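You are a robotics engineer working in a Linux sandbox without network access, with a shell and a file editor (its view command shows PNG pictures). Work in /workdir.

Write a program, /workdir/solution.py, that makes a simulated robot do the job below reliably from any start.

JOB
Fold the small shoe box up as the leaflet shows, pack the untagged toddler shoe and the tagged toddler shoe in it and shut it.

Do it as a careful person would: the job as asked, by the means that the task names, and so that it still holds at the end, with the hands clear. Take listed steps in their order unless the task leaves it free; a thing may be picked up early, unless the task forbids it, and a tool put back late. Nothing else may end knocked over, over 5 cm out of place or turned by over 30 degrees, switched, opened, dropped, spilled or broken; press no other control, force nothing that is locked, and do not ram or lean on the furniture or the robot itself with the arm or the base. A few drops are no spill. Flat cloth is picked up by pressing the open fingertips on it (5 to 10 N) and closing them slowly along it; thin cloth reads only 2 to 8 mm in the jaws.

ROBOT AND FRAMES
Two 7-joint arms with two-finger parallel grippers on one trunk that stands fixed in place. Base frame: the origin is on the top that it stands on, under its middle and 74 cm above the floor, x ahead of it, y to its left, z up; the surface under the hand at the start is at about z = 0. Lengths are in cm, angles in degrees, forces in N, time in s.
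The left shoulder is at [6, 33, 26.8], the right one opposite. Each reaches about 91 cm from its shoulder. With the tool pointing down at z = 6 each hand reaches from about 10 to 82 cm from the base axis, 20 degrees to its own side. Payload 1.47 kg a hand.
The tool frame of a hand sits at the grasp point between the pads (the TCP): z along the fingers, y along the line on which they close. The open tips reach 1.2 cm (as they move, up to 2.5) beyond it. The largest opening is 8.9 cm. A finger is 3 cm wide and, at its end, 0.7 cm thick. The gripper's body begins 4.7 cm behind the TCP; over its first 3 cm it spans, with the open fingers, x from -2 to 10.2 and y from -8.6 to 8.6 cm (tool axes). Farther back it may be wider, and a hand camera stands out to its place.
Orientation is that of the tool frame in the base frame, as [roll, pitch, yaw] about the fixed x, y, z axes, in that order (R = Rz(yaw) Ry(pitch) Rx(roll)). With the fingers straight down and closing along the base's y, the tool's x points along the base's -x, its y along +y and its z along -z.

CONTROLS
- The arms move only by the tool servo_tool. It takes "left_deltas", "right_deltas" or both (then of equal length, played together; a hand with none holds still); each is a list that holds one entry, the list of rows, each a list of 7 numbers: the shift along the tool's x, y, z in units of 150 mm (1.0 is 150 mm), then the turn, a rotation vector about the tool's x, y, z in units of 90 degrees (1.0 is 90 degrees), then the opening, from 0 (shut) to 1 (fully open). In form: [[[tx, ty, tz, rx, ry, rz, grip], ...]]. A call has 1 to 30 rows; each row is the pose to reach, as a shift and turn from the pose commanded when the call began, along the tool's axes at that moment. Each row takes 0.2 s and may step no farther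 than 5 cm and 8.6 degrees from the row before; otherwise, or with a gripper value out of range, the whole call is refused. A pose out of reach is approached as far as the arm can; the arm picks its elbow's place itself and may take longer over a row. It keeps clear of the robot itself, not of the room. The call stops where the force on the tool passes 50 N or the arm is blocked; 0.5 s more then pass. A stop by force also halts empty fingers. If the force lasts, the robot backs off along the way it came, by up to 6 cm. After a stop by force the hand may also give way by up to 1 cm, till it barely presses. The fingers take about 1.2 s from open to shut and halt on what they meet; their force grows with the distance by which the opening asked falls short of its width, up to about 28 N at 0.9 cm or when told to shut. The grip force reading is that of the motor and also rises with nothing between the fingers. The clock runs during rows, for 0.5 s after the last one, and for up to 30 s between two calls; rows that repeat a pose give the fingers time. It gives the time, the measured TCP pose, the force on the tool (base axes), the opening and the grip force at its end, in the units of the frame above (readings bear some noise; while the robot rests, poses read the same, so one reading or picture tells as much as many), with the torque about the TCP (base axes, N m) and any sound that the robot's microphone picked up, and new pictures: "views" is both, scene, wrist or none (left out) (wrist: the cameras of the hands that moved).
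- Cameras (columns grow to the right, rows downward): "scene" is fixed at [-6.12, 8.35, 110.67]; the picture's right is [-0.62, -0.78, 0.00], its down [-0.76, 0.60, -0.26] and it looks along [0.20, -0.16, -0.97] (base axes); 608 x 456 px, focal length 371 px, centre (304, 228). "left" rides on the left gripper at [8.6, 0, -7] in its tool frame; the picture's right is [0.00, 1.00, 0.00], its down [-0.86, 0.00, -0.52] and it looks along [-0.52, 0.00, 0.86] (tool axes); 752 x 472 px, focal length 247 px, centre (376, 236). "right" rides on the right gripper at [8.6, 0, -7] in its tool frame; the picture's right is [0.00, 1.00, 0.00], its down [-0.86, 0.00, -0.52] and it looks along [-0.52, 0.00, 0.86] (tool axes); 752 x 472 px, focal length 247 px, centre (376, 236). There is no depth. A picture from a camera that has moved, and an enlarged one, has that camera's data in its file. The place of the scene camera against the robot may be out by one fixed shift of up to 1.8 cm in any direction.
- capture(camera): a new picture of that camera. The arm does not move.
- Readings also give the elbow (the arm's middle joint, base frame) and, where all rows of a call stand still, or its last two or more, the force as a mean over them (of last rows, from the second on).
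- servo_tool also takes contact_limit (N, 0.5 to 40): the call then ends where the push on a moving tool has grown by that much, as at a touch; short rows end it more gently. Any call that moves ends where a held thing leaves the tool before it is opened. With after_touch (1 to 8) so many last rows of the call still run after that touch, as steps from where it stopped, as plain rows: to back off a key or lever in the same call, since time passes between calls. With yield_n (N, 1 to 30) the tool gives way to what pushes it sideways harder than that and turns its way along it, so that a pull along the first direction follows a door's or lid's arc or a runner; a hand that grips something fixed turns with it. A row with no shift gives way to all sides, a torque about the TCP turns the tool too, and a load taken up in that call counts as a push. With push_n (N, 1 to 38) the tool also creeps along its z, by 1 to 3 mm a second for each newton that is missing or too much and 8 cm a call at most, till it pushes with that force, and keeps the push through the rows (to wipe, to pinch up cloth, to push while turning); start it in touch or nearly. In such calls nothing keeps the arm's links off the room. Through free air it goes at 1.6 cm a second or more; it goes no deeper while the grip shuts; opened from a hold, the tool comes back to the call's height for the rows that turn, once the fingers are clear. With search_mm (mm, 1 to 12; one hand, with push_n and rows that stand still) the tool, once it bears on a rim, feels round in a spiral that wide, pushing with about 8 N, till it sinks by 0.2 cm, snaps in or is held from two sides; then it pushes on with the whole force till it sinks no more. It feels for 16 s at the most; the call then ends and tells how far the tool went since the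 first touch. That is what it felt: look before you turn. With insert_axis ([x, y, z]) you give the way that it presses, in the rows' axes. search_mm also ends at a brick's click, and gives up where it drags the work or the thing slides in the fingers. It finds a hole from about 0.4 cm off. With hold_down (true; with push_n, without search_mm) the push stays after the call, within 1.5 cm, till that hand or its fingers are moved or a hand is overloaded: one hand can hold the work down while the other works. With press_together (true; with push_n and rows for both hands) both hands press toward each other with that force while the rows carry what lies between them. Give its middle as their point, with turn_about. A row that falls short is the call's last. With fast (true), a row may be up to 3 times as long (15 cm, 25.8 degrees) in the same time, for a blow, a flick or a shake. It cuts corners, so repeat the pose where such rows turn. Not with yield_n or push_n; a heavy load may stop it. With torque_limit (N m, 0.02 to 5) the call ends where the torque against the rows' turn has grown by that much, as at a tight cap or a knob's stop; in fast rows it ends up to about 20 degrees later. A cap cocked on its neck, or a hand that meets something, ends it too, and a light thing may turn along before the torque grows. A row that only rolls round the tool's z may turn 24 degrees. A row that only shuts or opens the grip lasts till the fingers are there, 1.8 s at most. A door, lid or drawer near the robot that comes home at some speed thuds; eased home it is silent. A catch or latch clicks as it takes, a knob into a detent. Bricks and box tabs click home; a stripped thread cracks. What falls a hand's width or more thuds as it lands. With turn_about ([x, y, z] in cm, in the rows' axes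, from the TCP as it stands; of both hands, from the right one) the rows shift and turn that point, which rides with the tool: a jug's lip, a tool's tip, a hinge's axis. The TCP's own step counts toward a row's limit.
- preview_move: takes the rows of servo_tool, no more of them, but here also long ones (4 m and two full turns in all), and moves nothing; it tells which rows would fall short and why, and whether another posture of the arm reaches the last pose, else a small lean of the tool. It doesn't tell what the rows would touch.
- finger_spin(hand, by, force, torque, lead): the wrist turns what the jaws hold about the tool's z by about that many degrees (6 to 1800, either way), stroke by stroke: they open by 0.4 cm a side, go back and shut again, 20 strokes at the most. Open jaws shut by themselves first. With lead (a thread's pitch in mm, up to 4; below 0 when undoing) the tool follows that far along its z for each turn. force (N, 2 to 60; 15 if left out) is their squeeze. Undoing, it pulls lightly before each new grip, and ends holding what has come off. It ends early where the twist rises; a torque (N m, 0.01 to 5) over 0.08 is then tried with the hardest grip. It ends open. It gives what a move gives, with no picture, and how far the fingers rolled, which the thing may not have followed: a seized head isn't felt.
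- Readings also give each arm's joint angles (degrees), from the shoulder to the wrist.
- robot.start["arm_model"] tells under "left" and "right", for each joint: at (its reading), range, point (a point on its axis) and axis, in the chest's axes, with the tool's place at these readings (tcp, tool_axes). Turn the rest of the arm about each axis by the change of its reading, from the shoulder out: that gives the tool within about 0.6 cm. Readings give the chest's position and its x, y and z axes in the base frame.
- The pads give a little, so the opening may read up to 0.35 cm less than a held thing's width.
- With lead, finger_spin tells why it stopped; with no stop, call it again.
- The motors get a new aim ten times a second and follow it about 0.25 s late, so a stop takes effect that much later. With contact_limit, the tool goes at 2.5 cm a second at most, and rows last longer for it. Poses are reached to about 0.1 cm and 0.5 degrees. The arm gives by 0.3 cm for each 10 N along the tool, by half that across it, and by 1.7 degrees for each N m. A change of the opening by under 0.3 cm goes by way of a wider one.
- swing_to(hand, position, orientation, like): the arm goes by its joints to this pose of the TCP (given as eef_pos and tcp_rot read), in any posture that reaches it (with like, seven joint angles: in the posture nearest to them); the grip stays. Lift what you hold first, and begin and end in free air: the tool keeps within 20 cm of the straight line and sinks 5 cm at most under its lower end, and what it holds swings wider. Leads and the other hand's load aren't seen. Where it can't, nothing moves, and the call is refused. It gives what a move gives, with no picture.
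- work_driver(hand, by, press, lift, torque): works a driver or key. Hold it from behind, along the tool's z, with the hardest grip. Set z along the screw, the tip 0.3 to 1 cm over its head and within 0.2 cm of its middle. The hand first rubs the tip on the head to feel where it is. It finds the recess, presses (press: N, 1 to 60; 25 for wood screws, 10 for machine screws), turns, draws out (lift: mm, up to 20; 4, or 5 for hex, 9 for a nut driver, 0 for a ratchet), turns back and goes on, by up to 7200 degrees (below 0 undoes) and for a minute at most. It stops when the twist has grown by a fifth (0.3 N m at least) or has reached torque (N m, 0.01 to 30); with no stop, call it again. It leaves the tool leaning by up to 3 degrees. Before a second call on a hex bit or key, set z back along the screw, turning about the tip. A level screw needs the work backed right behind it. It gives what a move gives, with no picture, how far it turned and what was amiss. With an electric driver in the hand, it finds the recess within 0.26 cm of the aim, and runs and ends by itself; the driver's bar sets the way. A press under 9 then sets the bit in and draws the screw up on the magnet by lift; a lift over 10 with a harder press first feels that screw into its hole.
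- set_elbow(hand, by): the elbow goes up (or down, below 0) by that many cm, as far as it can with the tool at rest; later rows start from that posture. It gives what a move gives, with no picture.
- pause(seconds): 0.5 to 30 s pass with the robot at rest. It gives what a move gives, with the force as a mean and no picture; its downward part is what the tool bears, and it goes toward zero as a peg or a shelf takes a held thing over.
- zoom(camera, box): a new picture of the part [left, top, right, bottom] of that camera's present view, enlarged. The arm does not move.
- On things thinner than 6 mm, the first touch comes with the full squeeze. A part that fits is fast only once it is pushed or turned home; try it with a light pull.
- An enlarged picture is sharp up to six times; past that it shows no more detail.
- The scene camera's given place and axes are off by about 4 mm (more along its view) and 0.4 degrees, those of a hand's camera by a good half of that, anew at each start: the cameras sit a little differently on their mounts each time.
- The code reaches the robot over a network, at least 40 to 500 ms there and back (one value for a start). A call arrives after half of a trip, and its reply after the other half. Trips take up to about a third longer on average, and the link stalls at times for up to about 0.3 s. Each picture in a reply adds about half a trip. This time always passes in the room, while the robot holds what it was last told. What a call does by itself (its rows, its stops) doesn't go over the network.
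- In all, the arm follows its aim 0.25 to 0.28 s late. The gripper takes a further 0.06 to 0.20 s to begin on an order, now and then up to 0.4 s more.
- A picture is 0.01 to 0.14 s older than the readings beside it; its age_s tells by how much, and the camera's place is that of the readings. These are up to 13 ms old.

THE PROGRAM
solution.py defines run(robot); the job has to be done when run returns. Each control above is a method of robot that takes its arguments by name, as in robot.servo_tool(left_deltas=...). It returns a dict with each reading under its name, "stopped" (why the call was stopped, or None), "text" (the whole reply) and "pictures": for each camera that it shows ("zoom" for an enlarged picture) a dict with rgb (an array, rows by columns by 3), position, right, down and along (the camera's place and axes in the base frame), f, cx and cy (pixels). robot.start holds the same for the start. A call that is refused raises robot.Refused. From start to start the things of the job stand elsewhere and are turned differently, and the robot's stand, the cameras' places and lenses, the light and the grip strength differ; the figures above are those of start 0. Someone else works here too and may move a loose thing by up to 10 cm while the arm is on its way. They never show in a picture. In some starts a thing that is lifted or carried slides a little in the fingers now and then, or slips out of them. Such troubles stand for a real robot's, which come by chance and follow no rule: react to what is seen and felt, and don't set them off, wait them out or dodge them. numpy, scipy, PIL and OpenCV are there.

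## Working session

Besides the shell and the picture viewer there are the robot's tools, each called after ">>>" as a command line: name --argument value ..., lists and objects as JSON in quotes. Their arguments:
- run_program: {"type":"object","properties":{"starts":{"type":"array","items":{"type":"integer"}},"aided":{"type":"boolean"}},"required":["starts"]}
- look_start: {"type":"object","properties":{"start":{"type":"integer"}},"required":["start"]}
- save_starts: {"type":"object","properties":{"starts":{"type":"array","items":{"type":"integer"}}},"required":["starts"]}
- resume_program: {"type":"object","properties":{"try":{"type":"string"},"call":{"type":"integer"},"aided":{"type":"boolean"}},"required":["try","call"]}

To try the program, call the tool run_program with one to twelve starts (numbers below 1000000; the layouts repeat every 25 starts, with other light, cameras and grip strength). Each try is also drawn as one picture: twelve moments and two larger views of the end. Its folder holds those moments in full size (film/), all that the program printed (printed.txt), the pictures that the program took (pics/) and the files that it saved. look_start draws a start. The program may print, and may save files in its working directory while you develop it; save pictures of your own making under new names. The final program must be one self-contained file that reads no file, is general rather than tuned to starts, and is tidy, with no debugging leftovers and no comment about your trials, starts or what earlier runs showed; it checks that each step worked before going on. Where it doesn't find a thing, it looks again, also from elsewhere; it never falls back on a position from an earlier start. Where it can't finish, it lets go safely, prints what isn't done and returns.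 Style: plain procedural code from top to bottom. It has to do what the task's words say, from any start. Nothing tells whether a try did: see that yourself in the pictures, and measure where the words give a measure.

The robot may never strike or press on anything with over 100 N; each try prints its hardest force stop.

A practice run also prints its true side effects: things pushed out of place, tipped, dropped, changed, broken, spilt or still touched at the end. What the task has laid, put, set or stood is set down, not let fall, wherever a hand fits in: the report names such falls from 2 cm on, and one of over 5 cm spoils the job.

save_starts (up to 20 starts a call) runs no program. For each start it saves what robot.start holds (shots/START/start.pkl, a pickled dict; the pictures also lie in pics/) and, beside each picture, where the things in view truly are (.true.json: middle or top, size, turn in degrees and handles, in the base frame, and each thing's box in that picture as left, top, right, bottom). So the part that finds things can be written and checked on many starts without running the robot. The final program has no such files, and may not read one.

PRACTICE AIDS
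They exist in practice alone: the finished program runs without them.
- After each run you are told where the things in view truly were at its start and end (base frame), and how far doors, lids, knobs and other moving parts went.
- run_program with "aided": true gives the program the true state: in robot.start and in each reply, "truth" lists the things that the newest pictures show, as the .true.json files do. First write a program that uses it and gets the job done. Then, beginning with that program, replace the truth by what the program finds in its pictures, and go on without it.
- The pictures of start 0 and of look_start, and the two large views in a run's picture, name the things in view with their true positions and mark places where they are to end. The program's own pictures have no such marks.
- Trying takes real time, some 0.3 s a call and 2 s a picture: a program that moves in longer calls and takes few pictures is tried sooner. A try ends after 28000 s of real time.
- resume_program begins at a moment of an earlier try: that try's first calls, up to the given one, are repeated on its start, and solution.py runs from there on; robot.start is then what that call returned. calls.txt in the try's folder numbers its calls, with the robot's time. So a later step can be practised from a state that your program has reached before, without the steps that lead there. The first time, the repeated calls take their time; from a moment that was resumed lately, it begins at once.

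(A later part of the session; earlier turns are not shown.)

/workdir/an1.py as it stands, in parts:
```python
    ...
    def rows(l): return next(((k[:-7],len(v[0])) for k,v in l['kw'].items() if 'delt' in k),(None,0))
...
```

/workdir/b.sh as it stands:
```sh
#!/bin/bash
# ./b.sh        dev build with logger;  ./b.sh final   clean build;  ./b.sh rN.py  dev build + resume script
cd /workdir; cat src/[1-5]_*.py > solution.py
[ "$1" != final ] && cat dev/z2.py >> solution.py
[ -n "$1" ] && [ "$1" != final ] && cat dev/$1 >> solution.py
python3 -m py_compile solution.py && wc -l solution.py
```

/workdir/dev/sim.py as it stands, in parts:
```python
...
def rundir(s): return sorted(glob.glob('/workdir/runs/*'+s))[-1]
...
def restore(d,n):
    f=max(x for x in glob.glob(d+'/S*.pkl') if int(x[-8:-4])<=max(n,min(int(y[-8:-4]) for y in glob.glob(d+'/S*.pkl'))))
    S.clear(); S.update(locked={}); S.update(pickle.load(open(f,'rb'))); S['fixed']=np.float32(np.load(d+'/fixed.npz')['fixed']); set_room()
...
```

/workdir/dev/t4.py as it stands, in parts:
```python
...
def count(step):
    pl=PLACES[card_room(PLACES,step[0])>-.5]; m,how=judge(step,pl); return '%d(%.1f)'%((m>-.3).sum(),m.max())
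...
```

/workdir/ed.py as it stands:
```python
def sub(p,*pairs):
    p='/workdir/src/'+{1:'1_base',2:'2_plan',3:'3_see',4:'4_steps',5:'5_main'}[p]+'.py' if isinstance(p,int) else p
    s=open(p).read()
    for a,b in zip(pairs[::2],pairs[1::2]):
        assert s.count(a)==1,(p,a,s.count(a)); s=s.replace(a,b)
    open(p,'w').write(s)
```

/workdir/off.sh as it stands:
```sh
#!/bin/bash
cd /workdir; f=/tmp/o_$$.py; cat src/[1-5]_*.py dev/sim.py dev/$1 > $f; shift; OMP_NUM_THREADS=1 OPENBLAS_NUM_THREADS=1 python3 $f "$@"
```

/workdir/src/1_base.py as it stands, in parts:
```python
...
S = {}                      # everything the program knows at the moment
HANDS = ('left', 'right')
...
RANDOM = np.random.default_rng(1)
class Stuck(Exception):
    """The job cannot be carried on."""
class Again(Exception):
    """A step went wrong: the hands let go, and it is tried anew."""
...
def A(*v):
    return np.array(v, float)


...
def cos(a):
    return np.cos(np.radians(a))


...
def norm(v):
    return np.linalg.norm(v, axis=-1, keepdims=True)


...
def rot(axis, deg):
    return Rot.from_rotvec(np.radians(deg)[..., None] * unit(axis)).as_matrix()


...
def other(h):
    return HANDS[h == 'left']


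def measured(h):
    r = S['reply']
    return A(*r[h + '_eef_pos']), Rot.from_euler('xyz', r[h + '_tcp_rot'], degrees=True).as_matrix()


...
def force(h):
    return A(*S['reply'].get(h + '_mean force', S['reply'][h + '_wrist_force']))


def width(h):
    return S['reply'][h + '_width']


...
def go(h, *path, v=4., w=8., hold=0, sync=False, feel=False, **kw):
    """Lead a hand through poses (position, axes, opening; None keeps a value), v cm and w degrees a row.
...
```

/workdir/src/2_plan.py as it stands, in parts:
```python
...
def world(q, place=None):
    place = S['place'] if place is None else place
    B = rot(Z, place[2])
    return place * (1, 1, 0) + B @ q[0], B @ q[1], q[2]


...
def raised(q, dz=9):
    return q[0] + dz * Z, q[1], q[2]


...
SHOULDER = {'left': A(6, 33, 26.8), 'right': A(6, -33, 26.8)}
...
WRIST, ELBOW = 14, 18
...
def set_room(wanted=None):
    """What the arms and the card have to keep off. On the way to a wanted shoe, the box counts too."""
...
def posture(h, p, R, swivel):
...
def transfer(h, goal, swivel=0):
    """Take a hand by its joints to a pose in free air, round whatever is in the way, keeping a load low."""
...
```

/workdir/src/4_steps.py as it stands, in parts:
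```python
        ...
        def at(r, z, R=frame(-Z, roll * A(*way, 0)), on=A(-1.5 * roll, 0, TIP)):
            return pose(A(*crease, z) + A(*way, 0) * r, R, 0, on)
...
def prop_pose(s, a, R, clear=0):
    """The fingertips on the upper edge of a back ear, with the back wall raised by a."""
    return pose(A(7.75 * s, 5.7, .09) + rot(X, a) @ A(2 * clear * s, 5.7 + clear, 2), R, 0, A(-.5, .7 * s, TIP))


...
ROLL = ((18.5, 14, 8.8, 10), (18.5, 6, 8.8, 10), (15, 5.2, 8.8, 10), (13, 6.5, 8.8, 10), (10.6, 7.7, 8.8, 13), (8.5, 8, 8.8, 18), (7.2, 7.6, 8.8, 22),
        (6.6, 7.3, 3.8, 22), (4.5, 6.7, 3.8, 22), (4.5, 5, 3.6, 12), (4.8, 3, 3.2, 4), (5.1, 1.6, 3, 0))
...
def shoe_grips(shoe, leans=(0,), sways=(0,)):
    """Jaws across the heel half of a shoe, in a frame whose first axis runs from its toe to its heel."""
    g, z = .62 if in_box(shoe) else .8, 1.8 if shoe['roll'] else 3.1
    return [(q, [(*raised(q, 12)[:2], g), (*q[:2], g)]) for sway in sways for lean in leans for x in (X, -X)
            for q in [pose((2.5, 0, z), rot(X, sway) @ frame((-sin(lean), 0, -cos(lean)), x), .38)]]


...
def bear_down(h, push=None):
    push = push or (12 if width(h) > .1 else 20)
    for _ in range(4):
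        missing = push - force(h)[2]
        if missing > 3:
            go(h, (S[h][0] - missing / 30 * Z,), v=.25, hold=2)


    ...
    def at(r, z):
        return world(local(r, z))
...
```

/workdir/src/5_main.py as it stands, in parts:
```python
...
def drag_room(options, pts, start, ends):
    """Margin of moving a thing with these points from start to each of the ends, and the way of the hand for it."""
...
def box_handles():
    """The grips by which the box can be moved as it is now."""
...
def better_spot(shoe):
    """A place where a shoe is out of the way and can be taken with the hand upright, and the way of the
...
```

```bash
cd /workdir; awk '$1>=470 && $1<=492' runs/061_start28/log.txt | cut -c1-150; python3 lt.py 061_start28 480 484 l front w- w+ box; awk '$1>=455 && $1<=478' runs/061_start30/log.txt | cut -c1-150;  python3 lt.py 061_start30 465 469 l front w- w+ box; awk '$1>=220 && $1<=290' runs/061_start37/log.txt | cut -c1-150
```

```text
471 t1072 look 36.2,28.2,46.0 err(-0.1,-0.1,0.2) r266 w10 d0.06 o+=41/40 i+=44/46
471 t1072 == folding the crease ('outer', 1)
471 t1072 drag l 7.2,18.3,3.6 -> 47.7,27.4,94.3
478 t1090   hover l 0.1,0.3,0.2 err(0.0,0.0,0.3) r117 w0 d0.11
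482 t1103   stop servo_tool ['left_'] stopped in row 22 (left hand): the force on the tool changed by as much as was asked; the commanded pose now l
482 t1103 AGAIN the left hand was held up: stopped in row 22 (left hand): the force on the tool changed by as much as was asked; the commanded pose no
486 t1108   view_of 31.4,32.9 32 r15 w168 d0.63
489 t1114   view_of 31.4,32.9 35 r214 w4 d0.09
480 t1095 l2 l(7.4,19.2,1.2) F(-0,-1,0) w1.8 front=? w-=96 w+=90 box=0.1,-0.0,0.1,0  
481 t1097 l4 l(7.4,19.2,1.2) F(-0,0,-0) w0.2 front=? w-=96 w+=90 box=0.1,-0.0,0.1,0  
482 t1103 l24 l(-1.0,11.0,1.2) F(-0,-1,4) w0.2 front=86 w-=96 w+=90 box=6.8,-7.9,0.1,43 22 (left hand): the force on the to 
483 t1105 l3 l(-1.1,11.1,1.0) F(0,-0,0) w2.2 front=86 w-=96 w+=90 box=6.9,-8.0,0.1,43  
484 t1108 l8 l(1.0,8.8,9.6) F(0,-0,0) w2.2 front=86 w-=96 w+=90 box=6.9,-8.0,0.1,43  
463 t915   hover l 0.0,0.3,0.3 err(-0.1,-0.0,-0.2) r110 w3 d0.11
467 t926   stop servo_tool ['left_'] stopped in row 16 (left hand): the force on the tool changed by as much as was asked; the commanded pose now l
467 t926 AGAIN the left hand was held up: stopped in row 16 (left hand): the force on the tool changed by as much as was asked; the commanded pose now
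471 t930   view_of 36.2,30.3 32 r5 w98 d0.75
474 t936   view_of 36.2,30.3 35 r184 w10 d0.08
478 t943 look 37.9,29.2,49.2 err(-0.0,-0.0,0.1) r405 w34 d0.06
478 t943 drag l -4.0,-5.7,5.7 -> 34.3,30.6,38.3
465 t919 l2 l(7.3,19.2,1.3) F(1,-0,-0) w1.8 front=86 w-=95 w+=90 box=0.2,-0.1,0.1,0  
466 t921 l4 l(7.3,19.2,1.3) F(0,-0,0) w0.2 front=86 w-=95 w+=90 box=0.1,0.0,0.1,0  
467 t926 l24 l(17.0,15.0,1.3) F(0,0,2) w0.2 front=? w-=95 w+=90 box=-0.9,5.0,0.1,-40 16 (left hand): the force on the to 
468 t928 l3 l(17.0,15.0,1.3) F(0,0,0) w2.2 front=? w-=95 w+=90 box=-0.9,5.0,0.1,-40  
469 t930 l7 l(15.0,12.7,9.7) F(-0,-0,-0) w2.2 front=? w-=95 w+=90 box=-0.9,5.0,0.1,-40  
221 t394   hover l 0.1,0.0,0.1 err(-0.0,0.1,0.0) r153 w5 d0.07
235 t424 look 27.2,-2.8,59.5 err(0.0,0.1,-0.2) r323 w19 d0.05 be+=94/94
235 t424 == folding the crease ('back ear', -1)
237 t429 arranged m1.0 [('l', 0), ('r', 30)] cpu0
240 t432   hover r 0.0,-0.0,0.1 err(0.0,0.1,0.0) r187 w3 d0.06
243 t438 AGAIN no free way for the left arm make_fold>fold_over>catch_edge>approach>approach>transfer
246 t440   view_of 21.2,0.8 32 r337 w5 d0.05
249 t445   view_of 21.2,0.8 35 r381 w11 d0.05
253 t451 look 27.2,-2.7,59.5 err(-0.1,0.1,0.0) r432 w11 d0.04
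256 t457 arranged m1.2 [('l', 0), ('r', 30)] cpu0
260 t463   hover r 0.1,0.0,0.1 err(-0.1,0.1,-0.0) r182 w1 d0.06
264 t469 AGAIN no free way for the left arm make_fold>fold_over>catch_edge>approach>approach>transfer
267 t472   view_of 21.2,0.9 32 r340 w5 d0.05
270 t477   view_of 21.2,0.9 35 r383 w6 d0.04
274 t483 look 27.3,-2.6,59.5 err(-0.0,0.0,-0.1) r434 w8 d0.04
277 t489 arranged m1.2 [('l', 0), ('r', 30)] cpu0
281 t494   hover r 0.0,0.0,0.0 err(-0.0,0.0,-0.1) r178 w3 d0.06
290 t511   hover l -0.0,-0.1,-0.3 err(-0.0,-0.0,-0.0) r104 w10 d0.08
```

```bash
cd /workdir; for d in runs/057_* runs/060_*; do echo "$d: $(grep heard $d/log.txt | awk '{printf "%s:", $1; for(i=4;i<=NF;i++) printf "%s", $i; printf "  "}')"; done; grep -n "bear_down" src/*.py
```

```text
runs/057_start1: 609:click,click  707:click,click  
runs/057_start10: 413:click,click  538:click,click  
runs/057_start12: 
runs/057_start7: 464:click,click  577:click,click  
runs/057_start8: 429:click,click  543:click,click  
runs/057_start9: 469:click,click  569:click,click  
runs/060_start0: 
runs/060_start10: 486:click,click  586:click,click  
runs/060_start11: 
runs/060_start2: 722:click,click  
runs/060_start3: 572:click,click  682:click,click  
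runs/060_start4: 652:click,click  763:click,click  
runs/060_start5: 776:click,click  884:click,click  
runs/060_start6: 694:click,click  792:click,click  
runs/060_start7: 660:click,click  803:click,click  
runs/060_start8: 478:click,click  650:click,click  
src/4_steps.py:206:def bear_down(h, push=None):
src/4_steps.py:231:    bear_down(h)
src/4_steps.py:255:            bear_down(other(h))
src/4_steps.py:270:    bear_down(other(h))
src/4_steps.py:317:            bear_down(h, push)
```

```bash
cd /workdir; python3 - <<'E'
from ed import sub
sub(1,'''        S['reply'] = r
        S['clicks'] += r.get('heard', '').count('click')
''','''        S['reply'] = r
    S['clicks'] += (r.get('heard') or '').count('click')
''','''            S[h] = *measured(h), rows[0][2]
            continue
''','''            S[h] = *measured(h), rows[0][2]
            if S['holder'] and S['holder'][0] != h:         # any stop takes the other hand's push away
                bear_down()
            continue
''','''def grip(h, g, hold=2):
''','''def bear_down():
    """Bring the push of the hand that holds the box down up to its mark."""
    h, push = S['holder']
    for _ in range(4):
        missing = push - force(h)[2]
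        if missing > 3:
            go(h, (S[h][0] - missing / 28 * Z,), v=.25, hold=2)


def grip(h, g, hold=2):
''')
sub(2,'''    shoulder = norm(near - SHOULDER[other(h)] - 4 * Z)[..., 0] - 14.5
''','''    shoulder = norm(near - SHOULDER[other(h)] - 4 * Z)[..., 0] - 14.5
    shoulder[..., :WRIST] = np.minimum(shoulder[..., :WRIST], norm(near[..., :WRIST, :] - SHOULDER[h])[..., 0] - 9)
''','''    for spread in (0, 10, 10, 20, 20, 30, 30, 40, 40):
        via = np.linspace(q0, q1, 4) + RANDOM.normal(0, spread, (40 if spread else 1, 4, 7)) * A(0, 1, 1, 0)[:, None]
''','''    for n, spread in enumerate((0, 10, 10, 20, 20, 30, 30, 40, 40, 20, 12, 8, 5)):
        around = np.linspace(q0, q1, 4) if n < 9 else best[3]
        via = around + RANDOM.normal(0, spread, (40 if spread else 1, 4, 7)) * A(0, 1, 1, 0)[:, None]
''','''(np.minimum(enough, 0) - room[k]).max()
''','''(np.minimum(enough, 0) - room[k]).max(), via[k]
''')
sub(4,'''    S['load'] = None
    for h in HANDS:
''','''    S['load'] = S['holder'] = None
    for h in HANDS:
''','''def bear_down(h, push=None):
    push = push or (12 if width(h) > .1 else 20)
    for _ in range(4):
        missing = push - force(h)[2]
        if missing > 3:
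            go(h, (S[h][0] - missing / 30 * Z,), v=.25, hold=2)


''','','''        go(h, world(q), v=.25, hold=2)
    bear_down(h)


def unpress(h):
''','''        go(h, world(q), v=.25, hold=2)
    S['holder'] = h, 12 if way[2][0][2] else 20
    bear_down()


def unpress(h):
    S['holder'] = None
''','''            bear_down(other(h))
''','''            bear_down()
''','''    bear_down(other(h))
''','''    bear_down()
''','''    for push in (10, 16):
        go(h, (S[h][0] - .6 * rot(Z, S['place'][2]) @ Y,), v=.25, hold=2)
        if force(h)[2] > 1.5:
            bear_down(h, push)
        if force(h)[2] < push - 6 or measured(h)[0][2] < prop_pose(s, 90, R)[0][2] - .4:
            raise Again('the finger slid off the back ear')
    grip(b, .35)
''','''    seat, ahead = world(prop_pose(s, 90, R))[0], rot(Z, S['place'][2]) @ -Y
    for _ in range(8):              # 1 cm out along the ear there is leverage enough; farther out it swings away
        short, missing = 1 - (measured(h)[0] - seat) @ ahead, 15 - force(h)[2]
        if short > .15 or missing > 3:
            go(h, (S[h][0] + np.clip(short, -.15, .6) * ahead - max(missing, 0) / 28 * Z,), v=.25, hold=2)
            check_prop(h, 1.5)
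    S['holder'] = h, 15
    grip(b, .35)
''','''def raise_back(how, s):
''','''def check_prop(h, least=4):
    if force(h)[2] < least:
        raise Again('the finger slid off the back ear')


def raise_back(how, s):
''','''    h, clicks, loose = how['work'][0], S['clicks'], S['fold']['back']
''','''    h, loose = how['work'][0], S['fold']['back']
''','''    go(h, *[at(*k) for k in ROLL[2:7]], v=.6, hold=1)
    go(h, *[at(*k) for k in ROLL[7:9]], v=.4, hold=2)
    go(h, *[at(*k) for k in ROLL[9:]], v=.5, hold=1)
''','''    for keys, v, hold in ((ROLL[2:7], .6, 1), (ROLL[7:9], .4, 2), (ROLL[9:], .5, 1)):
        if s > 0:
            check_prop(other(h))
        go(h, *[at(*k) for k in keys], v=v, hold=hold)
''','''(20 if S['clicks'] > clicks + 1 else 30)''','''(20 if S['clicks'] > 1 else 30)''')
sub(5,'''        go(h, *[world(q, place) for place in path], v=1.5, w=4, hold=1, contact_limit=8)
''','''        go(h, *[world(raised(q, .25), place) for place in path], v=1.5, w=4, hold=1, contact_limit=8)
''','''    handles = box_handles()
''','''    set_room()
    handles = box_handles()
''','''    room, how = drag_room(shoe_grips(shoe, (0, 18, -18, 33, -33, 45, -45), (0, 15, -15, 25, -25, 34, -34)), pts, spots[0], spots[k])
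''','''    grips = shoe_grips(shoe, (0, 18, -18, 33, -33, 45, -45), (0, 15, -15, 25, -25, 34, -34, 45, -45))
    grips = [g for g in grips if all(g[0][1][:, 2] @ axis < cos(12) for axis in shoe.get('barred', ()))]
    room, how = drag_room(grips, pts, spots[0], spots[k])
''','''    transfer(h, world(keys[0], place), swivel)
    go(h, world(keys[0], place), hold=1, sync=True)
    look_at_shoe''','''    shoe['barred'] = [*shoe.get('barred', ()), q[1][:, 2]]      # unless the arm gets there, the next try leans otherwise
    transfer(h, world(keys[0], place), swivel)
    go(h, world(keys[0], place), hold=1, sync=True)
    shoe['barred'] = []
    look_at_shoe''','''        if S['fold'].get(name, 0) < (least if k == goal else (least - 8) * mend):
''','''        unlocked = k == goal and move is roll_wall and S['clicks'] < 2
        if unlocked or S['fold'].get(name, 0) < (least if k == goal else (least - 8) * mend):
''','''    if move is roll_wall:
        if S['fold']['back'] < 60:
            raise Stuck('the side wall has missed the back ear')
''','''    if move is roll_wall:
        if S['clicks'] < 2:
            return False
        if S['fold']['back'] < 60:
            raise Stuck('the side wall has missed the back ear')
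        S['clicks'] = 0
''','''clicks=0, load=None, place''','''clicks=0, load=None, holder=None, place''')
E
sed -n '/^def raise_back/,/^def push_wing/p' src/4_steps.py; cat > dev/s13.py <<'E'
d=rundir('061_start25'); restore(d,16)
shoe=S['shoes'][0]
for _ in range(3):
    set_room(shoe); t=time.time(); end,way=better_spot(shoe); h,q,keys,sw=way; P=shoe['place']
    print(end,h,sw,q[1][:,2],*[np.round(posture(h,*world(k,P)[:2],sw)) for k in keys],time.time()-t); shoe['barred']=[*shoe.get('barred',()),q[1][:,2]]
E
./off.sh s13.py
```

```text
def raise_back(how, s):
    """Stand the back wall up by its ear on side s, and hold the box down there."""
    b, q = pinch(how['work'])
    h, R = approach(how['aid'])
    angles = np.linspace(max(S['fold'].get('back', 0) - 5, 0), 90, 10)
    start, beside = prop_pose(s, angles[0], R), prop_pose(s, angles[0], R, 1.2)
    go(h, world(raised(beside, 7)), world(beside), v=1.5, hold=1)
    go(h, world((start[0] + 1.1 * rot(X, angles[0]) @ Y, R, 0)), world(start), v=.4, hold=1)
    S['fold']['back'] = 37          # where it springs back to, unless a side wall comes to hold it
    go(h, *[world(prop_pose(s, a, R)) for a in angles[1:]], v=.4, hold=2)
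    seat, ahead = world(prop_pose(s, 90, R))[0], rot(Z, S['place'][2]) @ -Y
    for _ in range(8):              # 1 cm out along the ear there is leverage enough; farther out it swings away
        short, missing = 1 - (measured(h)[0] - seat) @ ahead, 15 - force(h)[2]
        if short > .15 or missing > 3:
            go(h, (S[h][0] + np.clip(short, -.15, .6) * ahead - max(missing, 0) / 28 * Z,), v=.25, hold=2)
            check_prop(h, 1.5)
    S['holder'] = h, 15
    grip(b, .35)
    lift(b, 7)


def roll_wall(how, s):
    """Roll the inner wall over the ears, close the jaws on it and press the tabs home with the palm."""
    if s > 0:
        raise_back(how, -s)
    else:
        press(how['aid'])
    h, loose = how['work'][0], S['fold']['back']
    S['fold']['back'] = 89
    try:
        approach((h, s, roll_options(s)[0][1], how['work'][3]))
    finally:
        S['fold']['back'] = loose

    def at(*k):
        return world(jaw_pose(s, *k))
    go(h, at(*ROLL[1]), v=2, hold=1)
    for keys, v, hold in ((ROLL[2:7], .6, 1), (ROLL[7:9], .4, 2), (ROLL[9:], .5, 1)):
        if s > 0:
            check_prop(other(h))
        go(h, *[at(*k) for k in keys], v=v, hold=hold)
    go(h, at(7.25, 1.3, .5), v=.2, hold=4)
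    for z in np.arange(.5, -1, -.3):
        go(h, at(7.25, z, .5), v=.15, hold=2)
        if force(h)[2] > (20 if S['clicks'] > 1 else 30):
            break
    go(h, at(7.25, 1.1, .5), at(6.4, 1.5, 2.2), v=.3, hold=2)
    go(h, (S[h][0] - 8 * S[h][1][:, 2],), v=2, hold=1)
    unpress(other(h))


def push_wing(how, s):
[28.8 35.  80.8] left 0 [ 0.5  0.6 -0.6] [ 78.  -9.   0. 145.  -1.  98. 118.] [ 78.  11.  -0. 149.  -1.  74. 118.] 0.9245193004608154
[29.7 35.6 27.9] left 30 [ 0.   0.7 -0.7] [  -1.  -36.   50.  152.   24.  101. -100.] [ -31.  -30.   90.  157.   37.   79. -106.] 0.8535969257354736
[29.  35.  29.7] left 30 [ 0.3  0.7 -0.7] [  5. -32.  59. 148.  18. 100.  89.] [-27. -31. 100. 152.  29.  79.  85.] 0.8319237232208252
```

```bash
cd /workdir; ./b.sh; cp -r src src_062
```

```text
1741 solution.py
```

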